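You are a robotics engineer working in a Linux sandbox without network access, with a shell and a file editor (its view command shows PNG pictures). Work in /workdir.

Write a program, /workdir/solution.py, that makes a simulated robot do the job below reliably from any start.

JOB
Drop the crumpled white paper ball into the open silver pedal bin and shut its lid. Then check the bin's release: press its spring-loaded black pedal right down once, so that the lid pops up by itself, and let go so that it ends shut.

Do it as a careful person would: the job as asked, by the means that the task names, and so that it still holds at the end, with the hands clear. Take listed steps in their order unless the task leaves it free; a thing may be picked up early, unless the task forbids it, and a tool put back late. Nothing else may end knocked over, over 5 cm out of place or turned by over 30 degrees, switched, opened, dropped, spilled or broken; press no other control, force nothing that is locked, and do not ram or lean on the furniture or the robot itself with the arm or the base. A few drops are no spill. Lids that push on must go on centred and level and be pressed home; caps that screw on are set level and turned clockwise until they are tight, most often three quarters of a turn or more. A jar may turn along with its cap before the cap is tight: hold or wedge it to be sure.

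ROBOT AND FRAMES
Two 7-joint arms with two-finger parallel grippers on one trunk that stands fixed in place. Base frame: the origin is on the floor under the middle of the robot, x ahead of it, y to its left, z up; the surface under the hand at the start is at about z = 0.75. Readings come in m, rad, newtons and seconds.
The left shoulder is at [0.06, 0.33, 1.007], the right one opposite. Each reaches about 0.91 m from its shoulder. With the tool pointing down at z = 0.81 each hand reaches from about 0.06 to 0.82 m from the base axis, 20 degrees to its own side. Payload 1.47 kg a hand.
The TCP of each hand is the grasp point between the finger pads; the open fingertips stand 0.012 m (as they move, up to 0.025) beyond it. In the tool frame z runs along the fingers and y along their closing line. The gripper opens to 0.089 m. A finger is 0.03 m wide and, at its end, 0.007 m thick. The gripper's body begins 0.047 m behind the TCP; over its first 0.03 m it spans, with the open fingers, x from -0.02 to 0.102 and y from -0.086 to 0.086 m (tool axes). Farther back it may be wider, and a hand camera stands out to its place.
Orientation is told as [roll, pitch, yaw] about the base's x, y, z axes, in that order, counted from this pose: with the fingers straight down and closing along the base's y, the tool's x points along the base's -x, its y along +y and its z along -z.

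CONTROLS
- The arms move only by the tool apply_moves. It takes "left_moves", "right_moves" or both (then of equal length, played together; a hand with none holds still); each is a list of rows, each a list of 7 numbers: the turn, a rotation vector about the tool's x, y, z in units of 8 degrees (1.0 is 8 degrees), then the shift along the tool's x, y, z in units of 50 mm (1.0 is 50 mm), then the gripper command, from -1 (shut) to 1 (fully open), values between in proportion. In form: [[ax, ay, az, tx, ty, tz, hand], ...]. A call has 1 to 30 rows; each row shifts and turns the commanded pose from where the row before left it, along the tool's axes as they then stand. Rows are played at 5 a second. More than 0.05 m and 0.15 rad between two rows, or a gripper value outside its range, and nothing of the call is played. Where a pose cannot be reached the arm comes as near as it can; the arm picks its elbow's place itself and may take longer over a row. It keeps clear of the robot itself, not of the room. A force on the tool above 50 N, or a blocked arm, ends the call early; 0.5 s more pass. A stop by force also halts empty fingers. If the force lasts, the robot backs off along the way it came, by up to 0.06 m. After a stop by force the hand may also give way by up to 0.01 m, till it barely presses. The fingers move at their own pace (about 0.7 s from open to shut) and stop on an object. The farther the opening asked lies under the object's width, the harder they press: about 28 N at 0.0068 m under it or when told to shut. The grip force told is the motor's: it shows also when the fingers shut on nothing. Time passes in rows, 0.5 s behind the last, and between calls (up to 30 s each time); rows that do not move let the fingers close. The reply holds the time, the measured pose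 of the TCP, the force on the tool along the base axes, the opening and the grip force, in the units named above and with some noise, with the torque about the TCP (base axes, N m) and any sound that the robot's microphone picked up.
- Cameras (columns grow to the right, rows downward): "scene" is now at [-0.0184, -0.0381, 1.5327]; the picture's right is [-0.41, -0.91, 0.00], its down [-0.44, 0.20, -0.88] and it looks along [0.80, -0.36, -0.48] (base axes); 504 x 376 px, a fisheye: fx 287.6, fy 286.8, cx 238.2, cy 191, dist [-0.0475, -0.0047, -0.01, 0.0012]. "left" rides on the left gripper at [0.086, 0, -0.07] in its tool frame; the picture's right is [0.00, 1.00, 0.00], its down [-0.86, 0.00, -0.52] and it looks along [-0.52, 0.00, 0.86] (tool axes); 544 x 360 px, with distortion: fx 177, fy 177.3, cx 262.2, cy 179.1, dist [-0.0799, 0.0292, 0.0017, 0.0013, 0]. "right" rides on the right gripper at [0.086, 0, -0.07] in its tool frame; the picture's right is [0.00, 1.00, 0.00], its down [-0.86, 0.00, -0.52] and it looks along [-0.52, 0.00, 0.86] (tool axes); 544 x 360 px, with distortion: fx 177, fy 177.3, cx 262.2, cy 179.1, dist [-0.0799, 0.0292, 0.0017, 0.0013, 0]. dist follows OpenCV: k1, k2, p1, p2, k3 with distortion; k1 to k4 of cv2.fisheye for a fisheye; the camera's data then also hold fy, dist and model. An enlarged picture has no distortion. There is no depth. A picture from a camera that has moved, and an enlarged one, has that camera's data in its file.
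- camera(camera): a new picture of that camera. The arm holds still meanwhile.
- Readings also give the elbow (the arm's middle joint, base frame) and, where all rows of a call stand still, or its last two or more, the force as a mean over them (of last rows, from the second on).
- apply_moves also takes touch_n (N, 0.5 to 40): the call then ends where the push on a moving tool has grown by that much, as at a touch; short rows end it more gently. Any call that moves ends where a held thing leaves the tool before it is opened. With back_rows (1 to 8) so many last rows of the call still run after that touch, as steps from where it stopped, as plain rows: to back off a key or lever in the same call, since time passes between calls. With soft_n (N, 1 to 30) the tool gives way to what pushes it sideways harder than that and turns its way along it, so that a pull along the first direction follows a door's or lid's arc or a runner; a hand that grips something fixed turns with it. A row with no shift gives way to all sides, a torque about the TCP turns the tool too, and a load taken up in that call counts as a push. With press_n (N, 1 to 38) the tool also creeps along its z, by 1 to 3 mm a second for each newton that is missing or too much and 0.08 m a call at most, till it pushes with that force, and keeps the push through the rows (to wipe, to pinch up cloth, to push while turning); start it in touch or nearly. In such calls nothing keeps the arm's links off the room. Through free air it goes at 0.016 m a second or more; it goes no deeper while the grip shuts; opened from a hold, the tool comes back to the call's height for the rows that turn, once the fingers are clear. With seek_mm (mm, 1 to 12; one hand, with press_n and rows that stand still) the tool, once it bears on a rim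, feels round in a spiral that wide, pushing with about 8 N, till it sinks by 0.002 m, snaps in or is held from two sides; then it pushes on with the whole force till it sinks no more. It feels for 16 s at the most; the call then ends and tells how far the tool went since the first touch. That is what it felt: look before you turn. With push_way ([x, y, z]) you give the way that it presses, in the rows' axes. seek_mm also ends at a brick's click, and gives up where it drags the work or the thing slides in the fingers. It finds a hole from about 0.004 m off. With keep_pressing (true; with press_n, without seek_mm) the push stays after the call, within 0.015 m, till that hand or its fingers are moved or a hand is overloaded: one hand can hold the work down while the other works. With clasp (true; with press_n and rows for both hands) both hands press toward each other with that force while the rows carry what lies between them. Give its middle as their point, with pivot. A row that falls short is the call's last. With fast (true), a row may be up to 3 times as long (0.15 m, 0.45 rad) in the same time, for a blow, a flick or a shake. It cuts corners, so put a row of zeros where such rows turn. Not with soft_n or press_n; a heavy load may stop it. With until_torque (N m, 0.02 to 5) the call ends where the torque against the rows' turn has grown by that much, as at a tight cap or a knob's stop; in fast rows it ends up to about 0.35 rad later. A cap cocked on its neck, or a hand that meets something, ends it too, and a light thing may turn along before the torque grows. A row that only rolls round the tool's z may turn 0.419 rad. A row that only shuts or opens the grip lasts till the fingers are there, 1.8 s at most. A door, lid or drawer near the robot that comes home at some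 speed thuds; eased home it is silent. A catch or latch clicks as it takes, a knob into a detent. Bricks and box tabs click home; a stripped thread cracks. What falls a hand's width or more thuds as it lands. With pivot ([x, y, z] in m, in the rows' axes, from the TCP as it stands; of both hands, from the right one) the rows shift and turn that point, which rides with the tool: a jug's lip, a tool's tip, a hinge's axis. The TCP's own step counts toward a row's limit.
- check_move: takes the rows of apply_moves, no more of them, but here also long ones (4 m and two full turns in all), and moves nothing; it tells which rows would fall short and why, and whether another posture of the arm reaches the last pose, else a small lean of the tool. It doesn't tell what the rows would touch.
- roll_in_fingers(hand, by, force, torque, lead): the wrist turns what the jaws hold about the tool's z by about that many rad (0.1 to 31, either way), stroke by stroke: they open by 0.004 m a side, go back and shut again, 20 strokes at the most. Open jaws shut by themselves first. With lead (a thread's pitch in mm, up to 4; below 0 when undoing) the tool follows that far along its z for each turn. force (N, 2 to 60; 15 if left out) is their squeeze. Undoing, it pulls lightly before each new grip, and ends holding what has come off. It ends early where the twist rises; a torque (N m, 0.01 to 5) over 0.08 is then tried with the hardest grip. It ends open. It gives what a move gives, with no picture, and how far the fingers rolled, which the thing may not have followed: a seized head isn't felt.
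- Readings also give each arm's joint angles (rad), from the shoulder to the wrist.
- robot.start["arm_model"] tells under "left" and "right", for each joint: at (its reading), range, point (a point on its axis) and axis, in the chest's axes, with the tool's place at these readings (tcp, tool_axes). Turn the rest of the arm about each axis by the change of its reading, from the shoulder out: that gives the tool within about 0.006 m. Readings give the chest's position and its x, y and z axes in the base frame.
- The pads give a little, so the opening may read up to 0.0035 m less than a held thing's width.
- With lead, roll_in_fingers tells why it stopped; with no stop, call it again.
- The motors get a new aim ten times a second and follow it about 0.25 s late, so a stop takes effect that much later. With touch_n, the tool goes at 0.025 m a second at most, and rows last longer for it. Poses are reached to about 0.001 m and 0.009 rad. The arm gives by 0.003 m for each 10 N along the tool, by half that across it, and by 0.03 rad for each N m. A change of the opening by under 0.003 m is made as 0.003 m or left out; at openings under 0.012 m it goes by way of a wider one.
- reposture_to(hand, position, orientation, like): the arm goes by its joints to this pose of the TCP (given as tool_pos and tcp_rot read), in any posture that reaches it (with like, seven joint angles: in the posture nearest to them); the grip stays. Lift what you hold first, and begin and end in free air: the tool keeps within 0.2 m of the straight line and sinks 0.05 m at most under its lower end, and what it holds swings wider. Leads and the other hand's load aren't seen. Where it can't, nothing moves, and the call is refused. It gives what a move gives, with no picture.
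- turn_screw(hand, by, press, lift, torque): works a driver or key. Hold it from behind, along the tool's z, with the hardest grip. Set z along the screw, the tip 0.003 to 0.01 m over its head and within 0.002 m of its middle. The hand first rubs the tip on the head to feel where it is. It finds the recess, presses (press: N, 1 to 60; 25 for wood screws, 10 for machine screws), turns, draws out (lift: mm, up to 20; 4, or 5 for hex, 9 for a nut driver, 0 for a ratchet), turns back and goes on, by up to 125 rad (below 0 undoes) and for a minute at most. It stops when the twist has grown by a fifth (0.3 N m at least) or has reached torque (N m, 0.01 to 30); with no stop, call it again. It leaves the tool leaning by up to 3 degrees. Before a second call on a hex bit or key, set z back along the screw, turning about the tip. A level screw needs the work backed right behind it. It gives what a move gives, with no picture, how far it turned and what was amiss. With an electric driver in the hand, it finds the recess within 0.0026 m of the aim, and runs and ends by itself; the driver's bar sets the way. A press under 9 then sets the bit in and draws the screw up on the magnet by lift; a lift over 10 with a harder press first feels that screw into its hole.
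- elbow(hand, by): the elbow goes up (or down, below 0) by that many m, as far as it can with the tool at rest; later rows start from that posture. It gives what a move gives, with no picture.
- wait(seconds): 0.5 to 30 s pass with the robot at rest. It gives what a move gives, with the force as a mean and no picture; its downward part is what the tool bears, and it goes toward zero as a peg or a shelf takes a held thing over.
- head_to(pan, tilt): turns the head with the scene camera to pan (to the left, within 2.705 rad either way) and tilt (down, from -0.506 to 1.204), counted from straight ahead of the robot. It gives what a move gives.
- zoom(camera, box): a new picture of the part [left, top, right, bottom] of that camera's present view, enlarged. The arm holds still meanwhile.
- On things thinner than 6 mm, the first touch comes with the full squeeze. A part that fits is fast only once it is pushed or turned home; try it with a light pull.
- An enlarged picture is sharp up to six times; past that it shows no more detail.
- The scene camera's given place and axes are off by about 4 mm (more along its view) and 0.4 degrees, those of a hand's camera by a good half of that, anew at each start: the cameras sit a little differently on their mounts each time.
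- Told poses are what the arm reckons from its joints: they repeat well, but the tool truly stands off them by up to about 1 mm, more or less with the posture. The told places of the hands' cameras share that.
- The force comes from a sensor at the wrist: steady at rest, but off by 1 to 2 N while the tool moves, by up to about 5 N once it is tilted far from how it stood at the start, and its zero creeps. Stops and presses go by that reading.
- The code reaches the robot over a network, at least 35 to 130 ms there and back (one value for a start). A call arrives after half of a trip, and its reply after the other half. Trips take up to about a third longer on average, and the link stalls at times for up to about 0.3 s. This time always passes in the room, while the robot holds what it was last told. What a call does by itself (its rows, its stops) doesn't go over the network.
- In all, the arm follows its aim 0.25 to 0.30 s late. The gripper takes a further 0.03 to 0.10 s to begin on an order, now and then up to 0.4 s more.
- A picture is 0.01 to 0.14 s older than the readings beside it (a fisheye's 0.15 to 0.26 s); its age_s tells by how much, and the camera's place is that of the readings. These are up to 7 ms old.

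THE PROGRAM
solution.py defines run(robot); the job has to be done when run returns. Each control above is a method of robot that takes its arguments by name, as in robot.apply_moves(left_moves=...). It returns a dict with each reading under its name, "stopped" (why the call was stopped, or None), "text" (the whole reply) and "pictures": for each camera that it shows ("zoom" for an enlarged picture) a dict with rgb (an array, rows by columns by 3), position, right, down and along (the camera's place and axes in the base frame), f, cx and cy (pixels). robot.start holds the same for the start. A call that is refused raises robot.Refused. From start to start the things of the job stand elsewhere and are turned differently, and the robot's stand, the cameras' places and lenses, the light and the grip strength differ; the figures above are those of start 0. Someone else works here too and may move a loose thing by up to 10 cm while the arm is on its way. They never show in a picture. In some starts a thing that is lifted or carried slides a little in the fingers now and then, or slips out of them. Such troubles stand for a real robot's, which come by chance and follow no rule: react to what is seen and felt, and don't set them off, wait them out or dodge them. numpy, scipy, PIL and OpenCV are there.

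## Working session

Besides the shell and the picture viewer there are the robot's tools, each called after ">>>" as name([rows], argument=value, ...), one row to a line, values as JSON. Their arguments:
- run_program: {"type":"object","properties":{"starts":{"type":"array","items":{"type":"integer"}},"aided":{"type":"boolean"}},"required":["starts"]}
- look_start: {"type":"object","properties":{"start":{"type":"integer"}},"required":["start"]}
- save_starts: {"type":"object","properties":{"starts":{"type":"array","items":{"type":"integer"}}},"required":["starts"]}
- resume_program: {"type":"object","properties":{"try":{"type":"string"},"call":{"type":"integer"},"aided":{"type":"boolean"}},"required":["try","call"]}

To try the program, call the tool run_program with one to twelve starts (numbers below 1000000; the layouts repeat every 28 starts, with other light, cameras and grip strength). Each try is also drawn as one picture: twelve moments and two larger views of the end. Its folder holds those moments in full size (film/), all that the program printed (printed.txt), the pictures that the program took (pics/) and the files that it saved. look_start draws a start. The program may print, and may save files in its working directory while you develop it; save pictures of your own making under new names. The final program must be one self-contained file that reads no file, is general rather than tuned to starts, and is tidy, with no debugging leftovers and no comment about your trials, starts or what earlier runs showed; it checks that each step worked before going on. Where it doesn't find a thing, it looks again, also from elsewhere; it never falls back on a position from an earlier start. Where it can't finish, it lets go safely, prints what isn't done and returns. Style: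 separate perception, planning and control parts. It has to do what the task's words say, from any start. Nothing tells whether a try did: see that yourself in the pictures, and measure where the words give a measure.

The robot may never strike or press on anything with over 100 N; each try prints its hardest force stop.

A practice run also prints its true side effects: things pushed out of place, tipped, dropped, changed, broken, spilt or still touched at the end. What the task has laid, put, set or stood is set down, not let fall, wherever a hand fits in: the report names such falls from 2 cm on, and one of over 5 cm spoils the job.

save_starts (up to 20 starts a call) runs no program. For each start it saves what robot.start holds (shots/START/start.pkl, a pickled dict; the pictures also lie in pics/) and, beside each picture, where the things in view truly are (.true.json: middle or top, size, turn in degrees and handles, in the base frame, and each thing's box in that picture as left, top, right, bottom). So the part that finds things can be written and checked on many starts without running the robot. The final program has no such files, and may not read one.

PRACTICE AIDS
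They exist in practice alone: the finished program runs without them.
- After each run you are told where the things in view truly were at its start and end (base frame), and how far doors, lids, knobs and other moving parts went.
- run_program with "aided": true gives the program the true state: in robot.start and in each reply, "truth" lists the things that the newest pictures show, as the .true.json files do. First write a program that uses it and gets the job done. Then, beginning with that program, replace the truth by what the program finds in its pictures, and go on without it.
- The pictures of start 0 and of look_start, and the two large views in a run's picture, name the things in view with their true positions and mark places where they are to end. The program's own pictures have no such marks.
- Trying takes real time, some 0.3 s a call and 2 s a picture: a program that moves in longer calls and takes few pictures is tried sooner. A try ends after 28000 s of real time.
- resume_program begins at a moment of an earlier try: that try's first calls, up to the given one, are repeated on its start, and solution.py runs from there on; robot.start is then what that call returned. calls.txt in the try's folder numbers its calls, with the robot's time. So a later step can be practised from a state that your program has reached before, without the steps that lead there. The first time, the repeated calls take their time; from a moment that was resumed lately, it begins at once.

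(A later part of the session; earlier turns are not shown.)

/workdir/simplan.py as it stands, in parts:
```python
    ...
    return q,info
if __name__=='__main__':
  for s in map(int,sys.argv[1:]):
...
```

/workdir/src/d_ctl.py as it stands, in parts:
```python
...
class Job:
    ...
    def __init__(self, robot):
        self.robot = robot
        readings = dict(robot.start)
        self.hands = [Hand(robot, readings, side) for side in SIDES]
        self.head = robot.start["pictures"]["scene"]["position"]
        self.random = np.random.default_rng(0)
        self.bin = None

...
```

View /workdir/runs/007_start0/film.png

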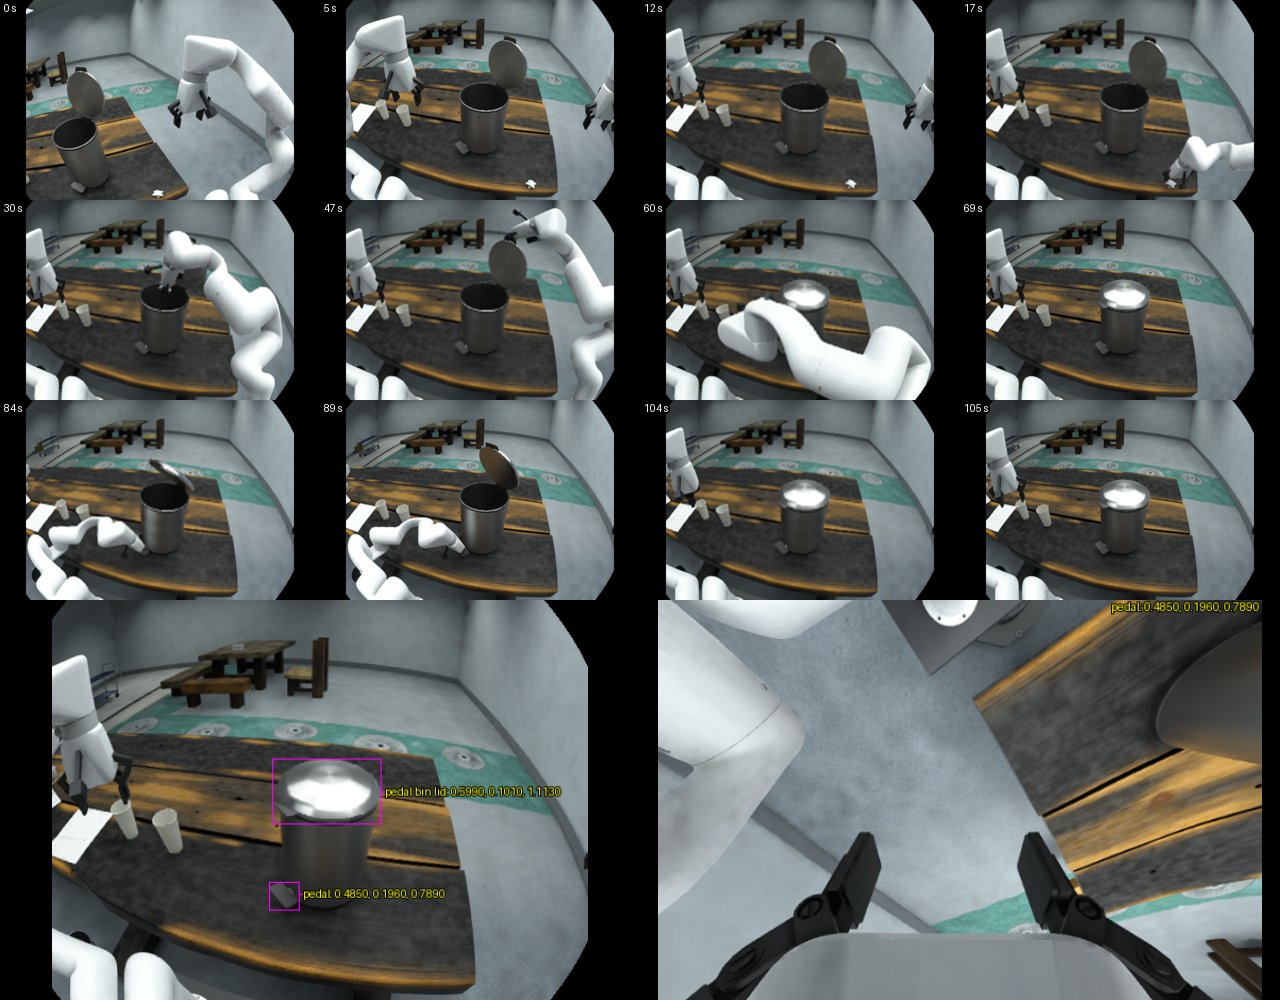

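```bash
cd /workdir; cat > sheet.py <<'E'
import pickle,sys,numpy as np,cv2
def sheet(ims,path,cols=3,W=544,H=376):
    out=[]
    for lab,im in ims:
        k=np.zeros((H,W,3),np.uint8); f=min(W/im.shape[1],H/im.shape[0]); im=cv2.resize(im,None,fx=f,fy=f,interpolation=cv2.INTER_AREA if f<1 else cv2.INTER_CUBIC)
        k[:im.shape[0],:im.shape[1]]=im[:H,:W]; cv2.putText(k,lab,(4,14),0,0.5,(255,255,0),1); out.append(k)
    while len(out)%cols: out.append(np.zeros((H,W,3),np.uint8))
    cv2.imwrite(path,np.vstack([np.hstack(out[i:i+cols]) for i in range(0,len(out),cols)])[:,:,::-1])
if __name__=='__main__':
    import glob
    L=pickle.load(open(glob.glob(f'runs/{sys.argv[1]}*/log.pkl')[0],'rb'))['log']; ns=list(map(int,sys.argv[2:]))
    sheet([(f"{e['n']} {e['stack'][-1]}",p['rgb']) for e in L if e['n'] in ns for p in e['rep']['pictures'].values()],'v/a.png')
E
python3 sheet.py 007 7 17 19 21 28 32 34 38 44 48 50 54
```

```text
(no output)
```

View /workdir/v/a.png

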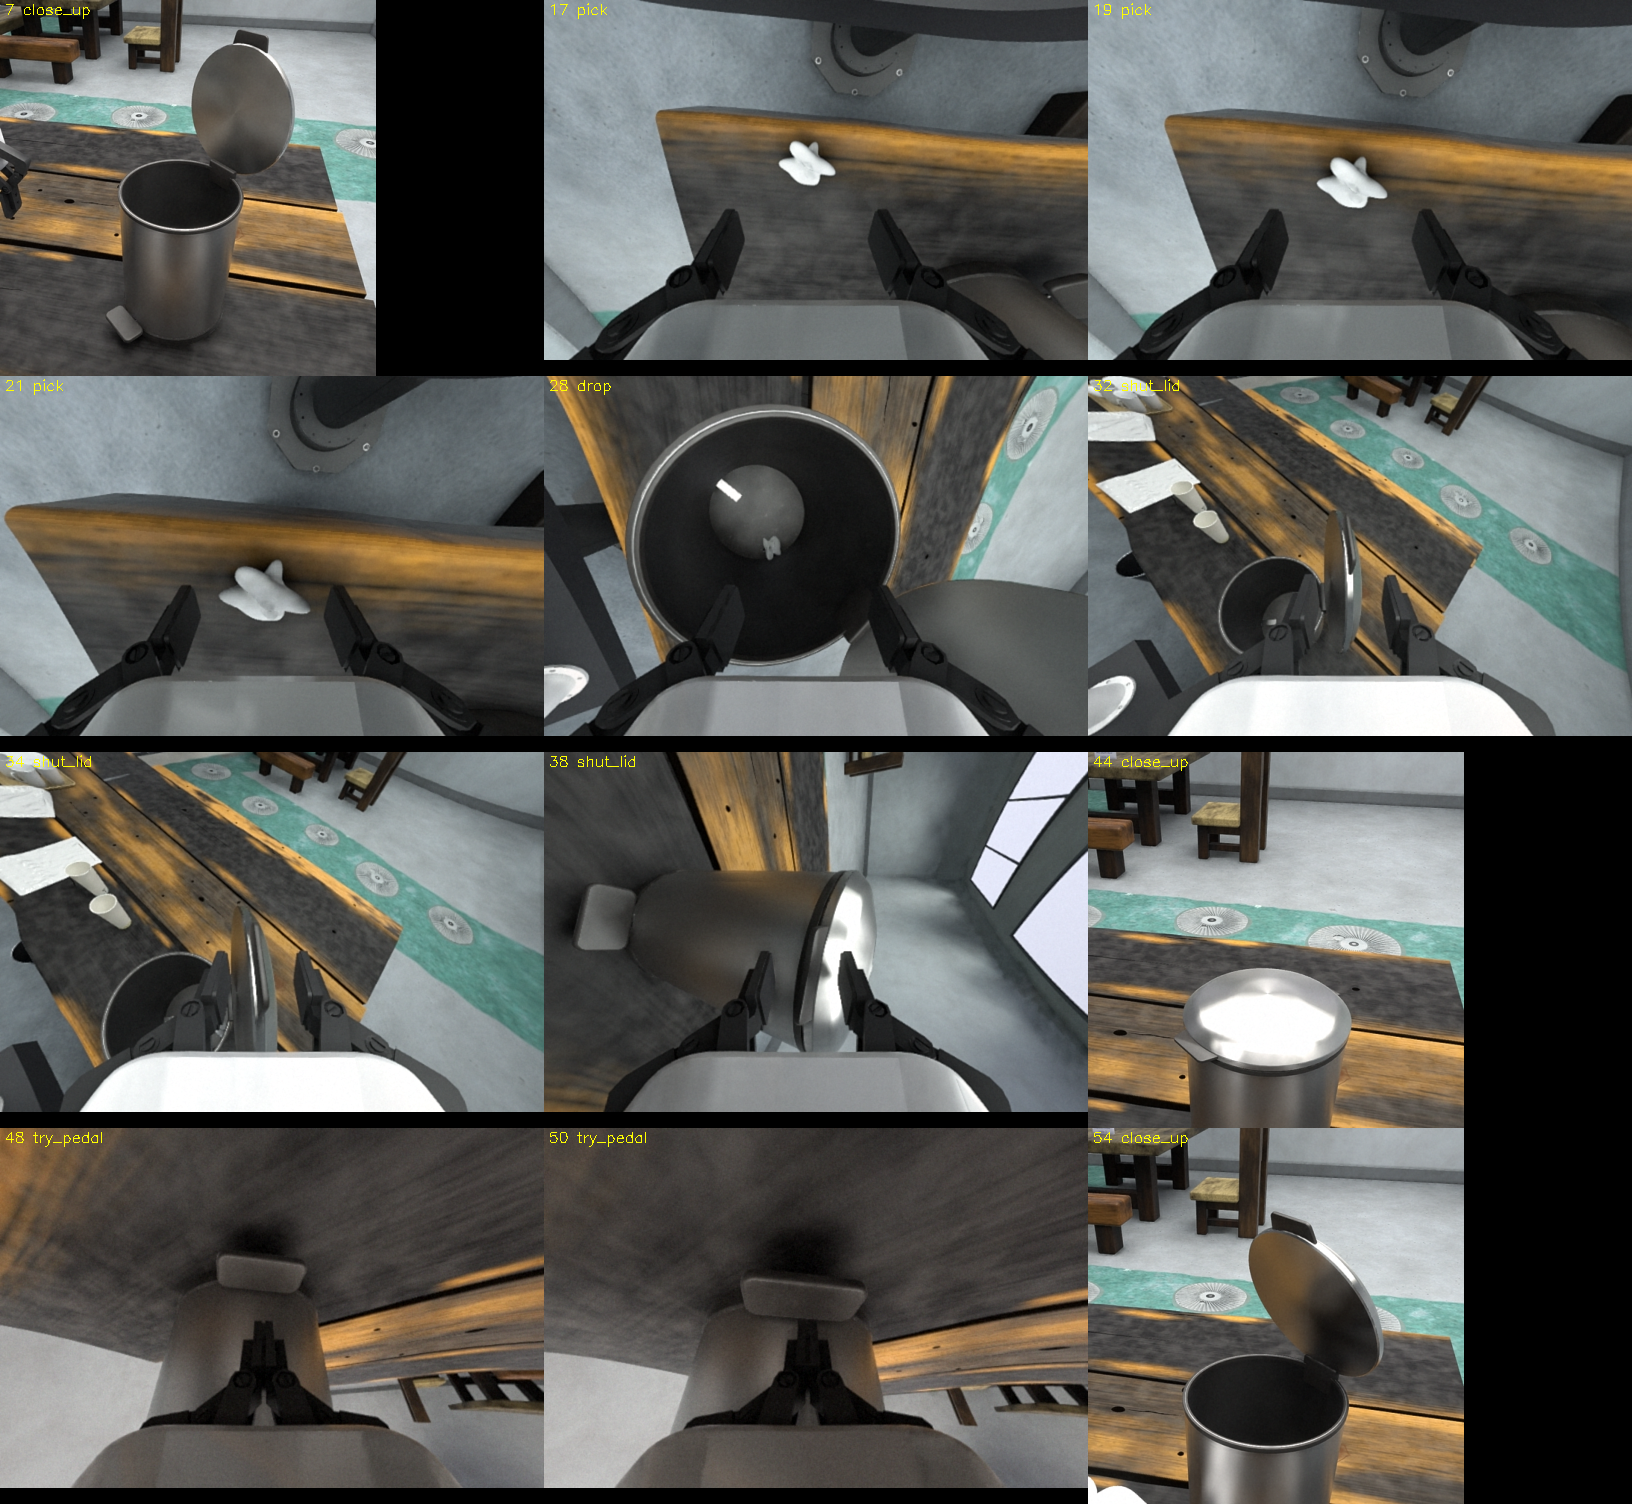

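>>> run_program(starts=[3,5,6,8,9,14,15,17,18,19,21,26], aided=true)

```text
start 3: the program ran to its end; ended at 102 s after 61 calls; force stops 0; side effects: none; picture: runs/008_start3/film.png
truly, at the start (base frame, m): paper ball middle [0.284, -0.179, 0.763], turned -105.0 degrees; pedal bin lid middle [0.663, -0.145, 1.224], turned to 94.0 degrees (shut 0.0, open 94.0); pedal middle [0.435, 0.046, 0.789], turned to -0.0 degrees (shut 0.0, open 6.0)
truly, at the end (base frame, m): pedal bin lid middle [0.549, -0.049, 1.113], turned to -0.0 degrees (shut 0.0, open 94.0); pedal middle [0.435, 0.046, 0.789], turned to -0.0 degrees (shut 0.0, open 6.0)
truly, parts that move: pedal bin lid turns from 0 (shut) to 94 (open) degrees: 94 at the start, -0 to 94 on the way, -0 at the end; pedal turns from 0 (shut) to 6 (open) degrees: -0 at the start, -0 to 6.4 on the way, -0 at the end
.0721, 0.8954] F [0.3, 0.1, 0.1] gap 0.0 q [1.95, -1.12, -1.32, 2.63, -1.55, 0.93, -2.23]  {'ball': [0.524, -0.006, 0.786], ' lid': -0.0, 'edal': -0.0}
48 camera left try_pedal  {'ball': [0.524, -0.006, 0.786], ' lid': -0.0, 'edal': -0.0}
49 75.1 try_pedal/follow l 6 [0.4281, 0.0526, 0.8431] F [-0.1, -0.1, 0.2] gap 0.0 q [2.13, -1.1, -1.56, 2.53, -1.75, 0.86, -2.14]  {'ball': [0.524, -0.006, 0.786], ' lid': -0.0, 'edal': -0.0}
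50 camera left try_pedal  {'ball': [0.524, -0.006, 0.786], ' lid': -0.0, 'edal': -0.0}
51 80.6 try_pedal/shift l 24 [0.4285, 0.0526, 0.8005] F [-0.9, 2.8, 9.6] gap 0.0 q [2.2, -1.14, -1.7, 2.52, -1.92, 0.83, -2.06] {'heard': 'click'} {'ball': [0.524, -0.006, 0.786], ' lid': 49.7, 'edal': 4.7}
52 84.2 try_pedal/shift l 26 [0.4285, 0.052, 0.7933] F [-0.2, 0.8, 3.9] gap 0.0 q [2.21, -1.14, -1.72, 2.52, -1.95, 0.83, -2.04] {'stopped': "stopped in row 15 (left hand): the force on the tool changed by as much as was asked; the commanded pose now lies on the row's line, as far along as the tool got", 'stopped in row 15 (left hand)': "the force on the tool changed by as much as was asked; the commanded pose now lies on the row's line, as far along as the tool got"} {'ball': [0.524, -0.006, 0.786], ' lid': 67.0, 'edal': 6.4}
53 camera scene try_pedal/read_lid  {'ball': [0.524, -0.006, 0.786], ' lid': 67.0, 'edal': 6.4}
54 zoom scene try_pedal/read_lid/close_up  {'ball': [0.524, -0.006, 0.786], ' lid': 67.0, 'edal': 6.4}
55 91.0 try_pedal/shift l 30 [0.4266, 0.053, 0.83] F [0.1, -0.2, 0.1] gap 0.0 q [2.15, -1.09, -1.6, 2.53, -1.79, 0.84, -2.1] {'heard': 'thud'} {'ball': [0.524, -0.006, 0.786], ' lid': -0.0, 'edal': -0.0}
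56 93.0 try_pedal/follow l 7 [0.4059, 0.0731, 0.8949] F [0.3, -0.1, 0.6] gap 0.0 q [1.94, -1.09, -1.33, 2.62, -1.55, 0.9, -2.24]  {'ball': [0.524, -0.006, 0.786], ' lid': -0.0, 'edal': -0.0}
57 check every row is in reach
58 100.0 try_pedal/rest/follow l 20 [0.2788, 0.4813, 1.2282] F [0.3, -0.6, 0.2] gap 0.0 q [1.07, -0.98, -0.56, 1.68, -0.6, 2.26, -2.22]  {'ball': [0.524, -0.006, 0.786], ' lid': -0.0, 'edal': -0.0}
59 101.4 try_pedal/rest/set_gap l 1 [0.2791, 0.4816, 1.2285] F [0.1, -0.4, 0.2] gap 0.0888 q [1.07, -0.98, -0.56, 1.68, -0.6, 2.26, -2.22]  {'ball': [0.524, -0.006, 0.786], ' lid': -0.0, 'edal': -0.0}
60 camera scene try_pedal/read_lid  {'ball': [0.524, -0.006, 0.786], ' lid': -0.0, 'edal': -0.0}
61 zoom scene try_pedal/read_lid/close_up  {'ball': [0.524, -0.006, 0.786], ' lid': -0.0, 'edal': -0.0}
cpu 15.581390552

start 5: the program crashed; ended at 23 s after 23 calls; force stops 0; side effects: paper ball is still touched; picture: runs/008_start5/film.png
truly, at the start (base frame, m): paper ball middle [0.672, -0.172, 0.763], turned 64.0 degrees; pedal bin lid middle [0.713, 0.005, 1.224], turned to 94.0 degrees (shut 0.0, open 94.0); pedal middle [0.485, 0.196, 0.789], turned to -0.0 degrees (shut 0.0, open 6.0)
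truly, at the end (base frame, m): paper ball middle [0.67, -0.173, 0.791], turned 63.0 degrees; pedal bin lid middle [0.713, 0.005, 1.224], turned to 94.0 degrees (shut 0.0, open 94.0); pedal middle [0.485, 0.196, 0.789], turned to -0.0 degrees (shut 0.0, open 6.0); pedal bin middle [0.6, 0.1, 0.922], turned -130.0 degrees
truly, parts that move: pedal bin lid turns from 0 (shut) to 94 (open) degrees: 94 at the start, 94 to 94 on the way, 94 at the end; pedal turns from 0 (shut) to 6 (open) degrees: -0 at the start, -0 to -0 on the way, -0 at the end
2, 0.763], ' lid': 94.0, 'edal': -0.0}
12 camera right bin_the_ball/find_ball  {'ball': [0.672, -0.172, 0.763], ' lid': 94.0, 'edal': -0.0}
13 check every row is in reach
14 9.1 bin_the_ball/rest/follow l 7 [0.2794, 0.4814, 1.2293] F [-0.3, -0.2, -0.1] gap 0.0888 q [1.18, -1.03, -0.54, 1.66, -0.65, 2.32, -2.14]  {'ball': [0.672, -0.172, 0.763], ' lid': 94.0, 'edal': -0.0}
15 check every row is in reach
16 15.2 bin_the_ball/pick/follow r 17 [0.6716, -0.1726, 0.8676] F [0.6, -0.2, -0.3] gap 0.0888 q [0.71, 0.75, -0.65, 1.4, 0.47, 1.15, -2.47]  {'ball': [0.672, -0.172, 0.763], ' lid': 94.0, 'edal': -0.0}
17 camera right bin_the_ball/pick  {'ball': [0.672, -0.172, 0.763], ' lid': 94.0, 'edal': -0.0}
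18 16.7 bin_the_ball/pick/follow r 4 [0.6721, -0.1714, 0.8231] F [0.0, -0.1, 0.0] gap 0.0888 q [0.69, 0.8, -0.61, 1.44, 0.49, 1.05, -2.48]  {'ball': [0.672, -0.172, 0.763], ' lid': 94.0, 'edal': -0.0}
19 camera right bin_the_ball/pick  {'ball': [0.672, -0.172, 0.763], ' lid': 94.0, 'edal': -0.0}
20 19.3 bin_the_ball/pick/follow r 10 [0.6718, -0.1722, 0.7783] F [0.0, -0.2, -0.1] gap 0.0888 q [0.68, 0.87, -0.59, 1.46, 0.54, 0.97, -2.51]  {'ball': [0.672, -0.172, 0.763], ' lid': 94.0, 'edal': -0.0}
21 camera right bin_the_ball/pick  {'ball': [0.672, -0.172, 0.763], ' lid': 94.0, 'edal': -0.0}
22 21.3 bin_the_ball/pick/set_gap r 1 [0.6751, -0.1697, 0.7888] F [-0.8, 1.9, 12.8] gap 0.036 q [0.69, 0.85, -0.59, 1.47, 0.54, 0.97, -2.51]  {'ball': [0.676, -0.165, 0.767], ' lid': 94.0, 'edal': -0.0}
23 22.8 bin_the_ball/pick/follow r 4 [0.6688, -0.1741, 0.8171] F [0.0, 0.2, -0.1] gap 0.0252 q [0.69, 0.81, -0.61, 1.44, 0.48, 1.07, -2.47]  {'ball': [0.67, -0.172, 0.791], ' lid': 94.0, 'edal': -0.0}
cpu 4.22991178
Traceback (most recent call last):
  File "solution.py", line 724, in _run
    try: _real_run(spy)
         ~~~~~~~~~^^^^^
  File "solution.py", line 690, in run
    job.bin_the_ball()
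    ~~~~~~~~~~~~~~~~^^
  File "solution.py", line 650, in bin_the_ball
    hand = self.pick(ball)
  File "solution.py", line 634, in pick
    hand.follow([lift], 0.012)
    ~~~~~~~~~~~^^^^^^^^^^^^^^^
  File "solution.py", line 516, in follow
    raise Blocked(f"the {self.side} arm {stopped or 'fell short of its aim'}")
<run_path>.Blocked: the right arm fell short of its aim

start 6: the program ran to its end; ended at 112 s after 61 calls; force stops 0; side effects: none; picture: runs/008_start6/film.png
truly, at the start (base frame, m): paper ball middle [0.687, -0.157, 0.763], turned -13.0 degrees; pedal bin lid middle [0.763, 0.055, 1.224], turned to 94.0 degrees (shut 0.0, open 94.0); pedal middle [0.535, 0.246, 0.789], turned to -0.0 degrees (shut 0.0, open 6.0)
truly, at the end (base frame, m): pedal bin lid middle [0.649, 0.151, 1.113], turned to -0.0 degrees (shut 0.0, open 94.0); pedal middle [0.535, 0.246, 0.789], turned to -0.0 degrees (shut 0.0, open 6.0)
truly, parts that move: pedal bin lid turns from 0 (shut) to 94 (open) degrees: 94 at the start, -0 to 94 on the way, -0 at the end; pedal turns from 0 (shut) to 6 (open) degrees: -0 at the start, -0 to 6.4 on the way, -0 at the end
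w l 16 [0.4996, 0.2692, 0.8936] F [0.0, 0.7, 0.3] gap 0.0 q [1.52, -1.53, -1.37, 2.58, -1.66, 1.16, -2.6]  {'ball': [0.66, 0.134, 0.786], ' lid': -0.0, 'edal': -0.0}
48 camera left try_pedal  {'ball': [0.66, 0.134, 0.786], ' lid': -0.0, 'edal': -0.0}
49 84.5 try_pedal/follow l 5 [0.5272, 0.2525, 0.8429] F [-0.1, 0.4, 0.4] gap 0.0 q [1.64, -1.54, -1.54, 2.5, -1.82, 1.09, -2.56]  {'ball': [0.66, 0.134, 0.786], ' lid': -0.0, 'edal': -0.0}
50 camera left try_pedal  {'ball': [0.66, 0.134, 0.786], ' lid': -0.0, 'edal': -0.0}
51 90.1 try_pedal/shift l 24 [0.527, 0.2525, 0.8041] F [-1.7, 1.8, 10.7] gap 0.0 q [1.64, -1.56, -1.66, 2.49, -1.94, 1.04, -2.54] {'heard': 'click'} {'ball': [0.66, 0.134, 0.786], ' lid': 43.3, 'edal': 4.1}
52 94.5 try_pedal/shift l 26 [0.5273, 0.2524, 0.794] F [-0.4, 1.3, 3.5] gap 0.0 q [1.64, -1.58, -1.68, 2.48, -1.97, 1.03, -2.54] {'stopped': "stopped in row 19 (left hand): the force on the tool changed by as much as was asked; the commanded pose now lies on the row's line, as far along as the tool got", 'stopped in row 19 (left hand)': "the force on the tool changed by as much as was asked; the commanded pose now lies on the row's line, as far along as the tool got"} {'ball': [0.66, 0.134, 0.786], ' lid': 66.8, 'edal': 6.4}
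53 camera scene try_pedal/read_lid  {'ball': [0.66, 0.134, 0.786], ' lid': 66.8, 'edal': 6.4}
54 zoom scene try_pedal/read_lid/close_up  {'ball': [0.66, 0.134, 0.786], ' lid': 66.8, 'edal': 6.4}
55 101.9 try_pedal/shift l 29 [0.5265, 0.2514, 0.831] F [-0.1, 0.8, 0.2] gap 0.0 q [1.64, -1.54, -1.57, 2.5, -1.85, 1.08, -2.54] {'heard': 'thud'} {'ball': [0.66, 0.134, 0.786], ' lid': -0.0, 'edal': -0.0}
56 104.1 try_pedal/follow l 8 [0.4989, 0.2684, 0.8934] F [0.2, 0.8, 0.2] gap 0.0 q [1.51, -1.52, -1.37, 2.58, -1.65, 1.14, -2.61]  {'ball': [0.66, 0.134, 0.786], ' lid': -0.0, 'edal': -0.0}
57 check every row is in reach
58 110.7 try_pedal/rest/follow l 17 [0.2802, 0.4796, 1.2309] F [-0.5, 0.1, -0.2] gap 0.0 q [1.1, -0.98, -0.55, 1.67, -0.61, 2.27, -2.2]  {'ball': [0.66, 0.134, 0.786], ' lid': -0.0, 'edal': -0.0}
59 112.1 try_pedal/rest/set_gap l 1 [0.2806, 0.4798, 1.2299] F [-0.3, 0.3, -0.3] gap 0.0888 q [1.1, -0.98, -0.56, 1.67, -0.61, 2.27, -2.2]  {'ball': [0.66, 0.134, 0.786], ' lid': -0.0, 'edal': -0.0}
60 camera scene try_pedal/read_lid  {'ball': [0.66, 0.134, 0.786], ' lid': -0.0, 'edal': -0.0}
61 zoom scene try_pedal/read_lid/close_up  {'ball': [0.66, 0.134, 0.786], ' lid': -0.0, 'edal': -0.0}
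cpu 18.415323823999998

start 8: the program crashed; ended at 24 s after 23 calls; force stops 0; side effects: paper ball is still touched; picture: runs/008_start8/film.png
truly, at the start (base frame, m): paper ball middle [0.711, -0.281, 0.763], turned -7.0 degrees; pedal bin lid middle [0.763, -0.145, 1.224], turned to 94.0 degrees (shut 0.0, open 94.0); pedal middle [0.535, 0.046, 0.789], turned to -0.0 degrees (shut 0.0, open 6.0)
truly, at the end (base frame, m): paper ball middle [0.71, -0.283, 0.781], turned 18.0 degrees; pedal bin lid middle [0.763, -0.145, 1.224], turned to 94.0 degrees (shut 0.0, open 94.0); pedal middle [0.535, 0.046, 0.789], turned to -0.0 degrees (shut 0.0, open 6.0); pedal bin middle [0.65, -0.05, 0.922], turned -130.0 degrees
truly, parts that move: pedal bin lid turns from 0 (shut) to 94 (open) degrees: 94 at the start, 94 to 94 on the way, 94 at the end; pedal turns from 0 (shut) to 6 (open) degrees: -0 at the start, -0 to -0 on the way, -0 at the end
-0.281, 0.763], ' lid': 94.0, 'edal': -0.0}
12 camera right bin_the_ball/find_ball  {'ball': [0.711, -0.281, 0.763], ' lid': 94.0, 'edal': -0.0}
13 check every row is in reach
14 9.5 bin_the_ball/rest/follow l 7 [0.2799, 0.4813, 1.2298] F [1.2, 0.1, 0.2] gap 0.0889 q [1.18, -1.03, -0.54, 1.66, -0.65, 2.32, -2.14]  {'ball': [0.711, -0.281, 0.763], ' lid': 94.0, 'edal': -0.0}
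15 check every row is in reach
16 16.2 bin_the_ball/pick/follow r 19 [0.6981, -0.3051, 0.8673] F [-0.4, -0.1, 0.3] gap 0.0889 q [0.61, 0.82, -0.93, 1.5, 0.98, 1.18, -1.66]  {'ball': [0.711, -0.281, 0.763], ' lid': 94.0, 'edal': -0.0}
17 camera right bin_the_ball/pick  {'ball': [0.711, -0.281, 0.763], ' lid': 94.0, 'edal': -0.0}
18 17.7 bin_the_ball/pick/follow r 4 [0.7047, -0.2956, 0.8248] F [-0.1, 0.1, 0.0] gap 0.0889 q [0.6, 0.88, -0.86, 1.5, 1.02, 1.1, -1.68]  {'ball': [0.711, -0.281, 0.763], ' lid': 94.0, 'edal': -0.0}
19 camera right bin_the_ball/pick  {'ball': [0.711, -0.281, 0.763], ' lid': 94.0, 'edal': -0.0}
20 20.4 bin_the_ball/pick/follow r 10 [0.7087, -0.2843, 0.7817] F [-0.3, 0.1, -0.2] gap 0.0889 q [0.58, 0.96, -0.82, 1.48, 1.09, 1.05, -1.7]  {'ball': [0.711, -0.281, 0.763], ' lid': 94.0, 'edal': -0.0}
21 camera right bin_the_ball/pick  {'ball': [0.711, -0.281, 0.763], ' lid': 94.0, 'edal': -0.0}
22 22.3 bin_the_ball/pick/set_gap r 1 [0.7125, -0.2869, 0.7945] F [-2.4, -1.6, 16.5] gap 0.0317 q [0.59, 0.94, -0.83, 1.49, 1.08, 1.05, -1.7]  {'ball': [0.723, -0.283, 0.767], ' lid': 94.0, 'edal': -0.0}
23 23.8 bin_the_ball/pick/follow r 4 [0.7006, -0.2937, 0.8164] F [-0.5, 0.1, -0.2] gap 0.0203 q [0.6, 0.9, -0.87, 1.49, 1.03, 1.13, -1.68]  {'ball': [0.71, -0.283, 0.781], ' lid': 94.0, 'edal': -0.0}
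cpu 4.152376747
Traceback (most recent call last):
  File "solution.py", line 724, in _run
    try: _real_run(spy)
         ~~~~~~~~~^^^^^
  File "solution.py", line 690, in run
    job.bin_the_ball()
    ~~~~~~~~~~~~~~~~^^
  File "solution.py", line 650, in bin_the_ball
    hand = self.pick(ball)
  File "solution.py", line 634, in pick
    hand.follow([lift], 0.012)
    ~~~~~~~~~~~^^^^^^^^^^^^^^^
  File "solution.py", line 516, in follow
    raise Blocked(f"the {self.side} arm {stopped or 'fell short of its aim'}")
<run_path>.Blocked: the right arm fell short of its aim

start 9: the program ran to its end; ended at 102 s after 61 calls; force stops 0; side effects: none; picture: runs/008_start9/film.png
truly, at the start (base frame, m): paper ball middle [0.484, -0.387, 0.763], turned 0.0 degrees; pedal bin lid middle [0.613, -0.145, 1.224], turned to 94.0 degrees (shut 0.0, open 94.0); pedal middle [0.385, 0.046, 0.789], turned to -0.0 degrees (shut 0.0, open 6.0)
truly, at the end (base frame, m): pedal bin lid middle [0.499, -0.049, 1.113], turned to -0.0 degrees (shut 0.0, open 94.0); pedal middle [0.385, 0.046, 0.789], turned to -0.0 degrees (shut 0.0, open 6.0)
truly, parts that move: pedal bin lid turns from 0 (shut) to 94 (open) degrees: 94 at the start, -0 to 94 on the way, -0 at the end; pedal turns from 0 (shut) to 6 (open) degrees: -0 at the start, -0 to 6.4 on the way, -0 at the end
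 [0.3589, 0.0663, 0.8964] F [0.2, 0.9, 0.1] gap 0.0 q [1.93, -0.95, -1.2, 2.66, -1.3, 0.9, -2.22]  {'ball': [0.465, -0.094, 0.791], ' lid': -0.0, 'edal': -0.0}
48 camera left try_pedal  {'ball': [0.465, -0.094, 0.791], ' lid': -0.0, 'edal': -0.0}
49 76.2 try_pedal/follow l 5 [0.3809, 0.0514, 0.8429] F [-0.1, 0.9, 0.3] gap 0.0 q [2.11, -0.84, -1.48, 2.6, -1.51, 0.74, -2.1]  {'ball': [0.465, -0.094, 0.791], ' lid': -0.0, 'edal': -0.0}
50 camera left try_pedal  {'ball': [0.465, -0.094, 0.791], ' lid': -0.0, 'edal': -0.0}
51 81.7 try_pedal/shift l 24 [0.3807, 0.0497, 0.8] F [-1.0, 1.2, 8.7] gap 0.0 q [2.24, -0.86, -1.68, 2.58, -1.7, 0.7, -1.98] {'heard': 'click'} {'ball': [0.465, -0.094, 0.791], ' lid': 53.0, 'edal': 5.0}
52 84.9 try_pedal/shift l 26 [0.3809, 0.0497, 0.7939] F [0.1, 1.7, 2.5] gap 0.0 q [2.26, -0.86, -1.7, 2.57, -1.72, 0.69, -1.96] {'stopped': "stopped in row 13 (left hand): the force on the tool changed by as much as was asked; the commanded pose now lies on the row's line, as far along as the tool got", 'stopped in row 13 (left hand)': "the force on the tool changed by as much as was asked; the commanded pose now lies on the row's line, as far along as the tool got"} {'ball': [0.465, -0.094, 0.791], ' lid': 67.3, 'edal': 6.4}
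53 camera scene try_pedal/read_lid  {'ball': [0.465, -0.094, 0.791], ' lid': 67.2, 'edal': 6.4}
54 zoom scene try_pedal/read_lid/close_up  {'ball': [0.465, -0.094, 0.791], ' lid': 67.1, 'edal': 6.4}
55 91.6 try_pedal/shift l 29 [0.3803, 0.0508, 0.8308] F [0.1, 0.9, 0.0] gap 0.0 q [2.15, -0.83, -1.54, 2.6, -1.56, 0.71, -2.07] {'heard': 'thud'} {'ball': [0.465, -0.094, 0.791], ' lid': -0.0, 'edal': -0.0}
56 93.8 try_pedal/follow l 8 [0.361, 0.0665, 0.8975] F [0.2, 0.6, 0.2] gap 0.0 q [1.9, -0.92, -1.19, 2.66, -1.3, 0.87, -2.23]  {'ball': [0.465, -0.094, 0.791], ' lid': -0.0, 'edal': -0.0}
57 check every row is in reach
58 100.7 try_pedal/rest/follow l 20 [0.2797, 0.481, 1.2302] F [0.0, 0.2, -0.2] gap 0.0 q [1.08, -0.97, -0.56, 1.67, -0.6, 2.26, -2.22]  {'ball': [0.465, -0.094, 0.791], ' lid': -0.0, 'edal': -0.0}
59 102.2 try_pedal/rest/set_gap l 1 [0.2797, 0.481, 1.2303] F [0.2, 0.1, -0.3] gap 0.0888 q [1.08, -0.97, -0.56, 1.67, -0.6, 2.26, -2.22]  {'ball': [0.465, -0.094, 0.791], ' lid': -0.0, 'edal': -0.0}
60 camera scene try_pedal/read_lid  {'ball': [0.465, -0.094, 0.791], ' lid': -0.0, 'edal': -0.0}
61 zoom scene try_pedal/read_lid/close_up  {'ball': [0.465, -0.094, 0.791], ' lid': -0.0, 'edal': -0.0}
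cpu 15.176840361

start 14: the program crashed; ended at 24 s after 23 calls; force stops 0; side effects: paper ball is still touched; picture: runs/008_start14/film.png
truly, at the start (base frame, m): paper ball middle [0.389, -0.258, 0.763], turned 33.0 degrees; pedal bin lid middle [0.763, -0.245, 1.224], turned to 94.0 degrees (shut 0.0, open 94.0); pedal middle [0.535, -0.054, 0.789], turned to -0.0 degrees (shut 0.0, open 6.0)
truly, at the end (base frame, m): paper ball middle [0.384, -0.263, 0.803], turned 28.0 degrees; pedal bin lid middle [0.763, -0.245, 1.224], turned to 94.0 degrees (shut 0.0, open 94.0); pedal middle [0.535, -0.054, 0.789], turned to -0.0 degrees (shut 0.0, open 6.0); pedal bin middle [0.65, -0.15, 0.922], turned -130.0 degrees
truly, parts that move: pedal bin lid turns from 0 (shut) to 94 (open) degrees: 94 at the start, 94 to 94 on the way, 94 at the end; pedal turns from 0 (shut) to 6 (open) degrees: -0 at the start, -0 to -0 on the way, -0 at the end
0.763], ' lid': 94.0, 'edal': -0.0}
12 camera right bin_the_ball/find_ball  {'ball': [0.389, -0.258, 0.763], ' lid': 94.0, 'edal': -0.0}
13 check every row is in reach
14 10.2 bin_the_ball/rest/follow l 7 [0.2818, 0.4806, 1.2288] F [0.2, -0.2, 0.2] gap 0.0887 q [1.19, -1.02, -0.55, 1.66, -0.65, 2.32, -2.14]  {'ball': [0.389, -0.258, 0.763], ' lid': 94.0, 'edal': -0.0}
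15 check every row is in reach
16 16.0 bin_the_ball/pick/follow r 14 [0.3892, -0.2578, 0.8671] F [-0.2, 0.1, 0.4] gap 0.0887 q [0.82, -0.35, -0.61, 2.64, -0.28, 0.81, -1.57]  {'ball': [0.389, -0.258, 0.763], ' lid': 94.0, 'edal': -0.0}
17 camera right bin_the_ball/pick  {'ball': [0.389, -0.258, 0.763], ' lid': 94.0, 'edal': -0.0}
18 17.5 bin_the_ball/pick/follow r 4 [0.3885, -0.2581, 0.8236] F [0.1, 0.0, 0.2] gap 0.0887 q [0.84, -0.22, -0.65, 2.7, -0.23, 0.63, -1.6]  {'ball': [0.389, -0.258, 0.763], ' lid': 94.0, 'edal': -0.0}
19 camera right bin_the_ball/pick  {'ball': [0.389, -0.258, 0.763], ' lid': 94.0, 'edal': -0.0}
20 20.1 bin_the_ball/pick/follow r 10 [0.3889, -0.258, 0.7771] F [-0.1, 0.3, 0.2] gap 0.0887 q [0.9, -0.04, -0.69, 2.73, -0.05, 0.44, -1.74]  {'ball': [0.389, -0.258, 0.763], ' lid': 94.0, 'edal': -0.0}
21 camera right bin_the_ball/pick  {'ball': [0.389, -0.258, 0.763], ' lid': 94.0, 'edal': -0.0}
22 22.4 bin_the_ball/pick/set_gap r 1 [0.3971, -0.2534, 0.7869] F [5.8, 5.4, 14.4] gap 0.0307 q [0.89, -0.06, -0.69, 2.73, -0.08, 0.43, -1.72]  {'ball': [0.4, -0.253, 0.773], ' lid': 94.0, 'edal': -0.0}
23 23.8 bin_the_ball/pick/follow r 4 [0.3823, -0.2616, 0.819] F [0.0, 0.2, -0.2] gap 0.0255 q [0.84, -0.21, -0.65, 2.69, -0.21, 0.66, -1.62]  {'ball': [0.384, -0.263, 0.803], ' lid': 94.0, 'edal': -0.0}
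cpu 4.409015179
Traceback (most recent call last):
  File "solution.py", line 724, in _run
    try: _real_run(spy)
         ~~~~~~~~~^^^^^
  File "solution.py", line 690, in run
    job.bin_the_ball()
    ~~~~~~~~~~~~~~~~^^
  File "solution.py", line 650, in bin_the_ball
    hand = self.pick(ball)
  File "solution.py", line 634, in pick
    hand.follow([lift], 0.012)
    ~~~~~~~~~~~^^^^^^^^^^^^^^^
  File "solution.py", line 516, in follow
    raise Blocked(f"the {self.side} arm {stopped or 'fell short of its aim'}")
<run_path>.Blocked: the right arm fell short of its aim

start 15: the program ran to its end; ended at 111 s after 61 calls; force stops 0; side effects: none; picture: runs/008_start15/film.png
truly, at the start (base frame, m): paper ball middle [0.66, -0.122, 0.763], turned -78.0 degrees; pedal bin lid middle [0.713, 0.005, 1.224], turned to 94.0 degrees (shut 0.0, open 94.0); pedal middle [0.485, 0.196, 0.789], turned to -0.0 degrees (shut 0.0, open 6.0)
truly, at the end (base frame, m): pedal bin lid middle [0.599, 0.101, 1.113], turned to -0.0 degrees (shut 0.0, open 94.0); pedal middle [0.485, 0.196, 0.789], turned to -0.0 degrees (shut 0.0, open 6.0)
truly, parts that move: pedal bin lid turns from 0 (shut) to 94 (open) degrees: 94 at the start, -0 to 94 on the way, -0 at the end; pedal turns from 0 (shut) to 6 (open) degrees: -0 at the start, -0 to 6.3 on the way, -0 at the end
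 0.2124, 0.8981] F [-0.3, 0.4, 0.3] gap 0.0 q [1.66, -1.48, -1.28, 2.62, -1.53, 1.28, -2.49]  {'ball': [0.541, 0.049, 0.786], ' lid': -0.0, 'edal': -0.0}
48 camera left try_pedal  {'ball': [0.541, 0.049, 0.786], ' lid': -0.0, 'edal': -0.0}
49 84.7 try_pedal/follow l 6 [0.4809, 0.2013, 0.8425] F [-0.1, 0.3, -0.2] gap 0.0 q [1.74, -1.48, -1.48, 2.56, -1.73, 1.19, -2.45]  {'ball': [0.541, 0.049, 0.786], ' lid': -0.0, 'edal': -0.0}
50 camera left try_pedal  {'ball': [0.541, 0.049, 0.786], ' lid': -0.0, 'edal': -0.0}
51 90.2 try_pedal/shift l 24 [0.4808, 0.2012, 0.8035] F [-3.2, 1.5, 9.9] gap 0.0 q [1.74, -1.51, -1.61, 2.56, -1.86, 1.14, -2.44] {'heard': 'click'} {'ball': [0.541, 0.049, 0.786], ' lid': 44.6, 'edal': 4.2}
52 94.4 try_pedal/shift l 26 [0.4815, 0.201, 0.7942] F [-0.9, 0.6, 3.0] gap 0.0 q [1.75, -1.51, -1.64, 2.56, -1.88, 1.12, -2.43] {'stopped': "stopped in row 18 (left hand): the force on the tool changed by as much as was asked; the commanded pose now lies on the row's line, as far along as the tool got", 'stopped in row 18 (left hand)': "the force on the tool changed by as much as was asked; the commanded pose now lies on the row's line, as far along as the tool got"} {'ball': [0.541, 0.049, 0.786], ' lid': 66.5, 'edal': 6.3}
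53 camera scene try_pedal/read_lid  {'ball': [0.541, 0.049, 0.786], ' lid': 66.5, 'edal': 6.3}
54 zoom scene try_pedal/read_lid/close_up  {'ball': [0.541, 0.049, 0.786], ' lid': 66.5, 'edal': 6.3}
55 100.8 try_pedal/shift l 28 [0.4816, 0.2014, 0.8307] F [-0.3, 0.6, 0.1] gap 0.0 q [1.74, -1.48, -1.52, 2.56, -1.76, 1.16, -2.45] {'heard': 'thud'} {'ball': [0.541, 0.049, 0.786], ' lid': -0.0, 'edal': -0.0}
56 102.8 try_pedal/follow l 7 [0.4572, 0.2151, 0.897] F [-0.5, 0.8, -0.1] gap 0.0 q [1.64, -1.47, -1.28, 2.62, -1.54, 1.25, -2.5]  {'ball': [0.541, 0.049, 0.786], ' lid': -0.0, 'edal': -0.0}
57 check every row is in reach
58 109.6 try_pedal/rest/follow l 18 [0.2808, 0.4788, 1.2323] F [0.2, 0.6, 0.1] gap 0.0 q [1.11, -0.98, -0.55, 1.66, -0.62, 2.28, -2.19]  {'ball': [0.541, 0.049, 0.786], ' lid': -0.0, 'edal': -0.0}
59 111.1 try_pedal/rest/set_gap l 1 [0.2812, 0.4786, 1.2314] F [0.2, 0.2, -0.3] gap 0.0888 q [1.11, -0.97, -0.56, 1.66, -0.62, 2.28, -2.19]  {'ball': [0.541, 0.049, 0.786], ' lid': -0.0, 'edal': -0.0}
60 camera scene try_pedal/read_lid  {'ball': [0.541, 0.049, 0.786], ' lid': -0.0, 'edal': -0.0}
61 zoom scene try_pedal/read_lid/close_up  {'ball': [0.541, 0.049, 0.786], ' lid': -0.0, 'edal': -0.0}
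cpu 20.108586603

start 17: the program ran to its end; ended at 107 s after 61 calls; force stops 0; side effects: none; picture: runs/008_start17/film.png
truly, at the start (base frame, m): paper ball middle [0.536, -0.055, 0.763], turned 142.0 degrees; pedal bin lid middle [0.713, 0.105, 1.224], turned to 94.0 degrees (shut 0.0, open 94.0); pedal middle [0.485, 0.296, 0.789], turned to -0.0 degrees (shut 0.0, open 6.0)
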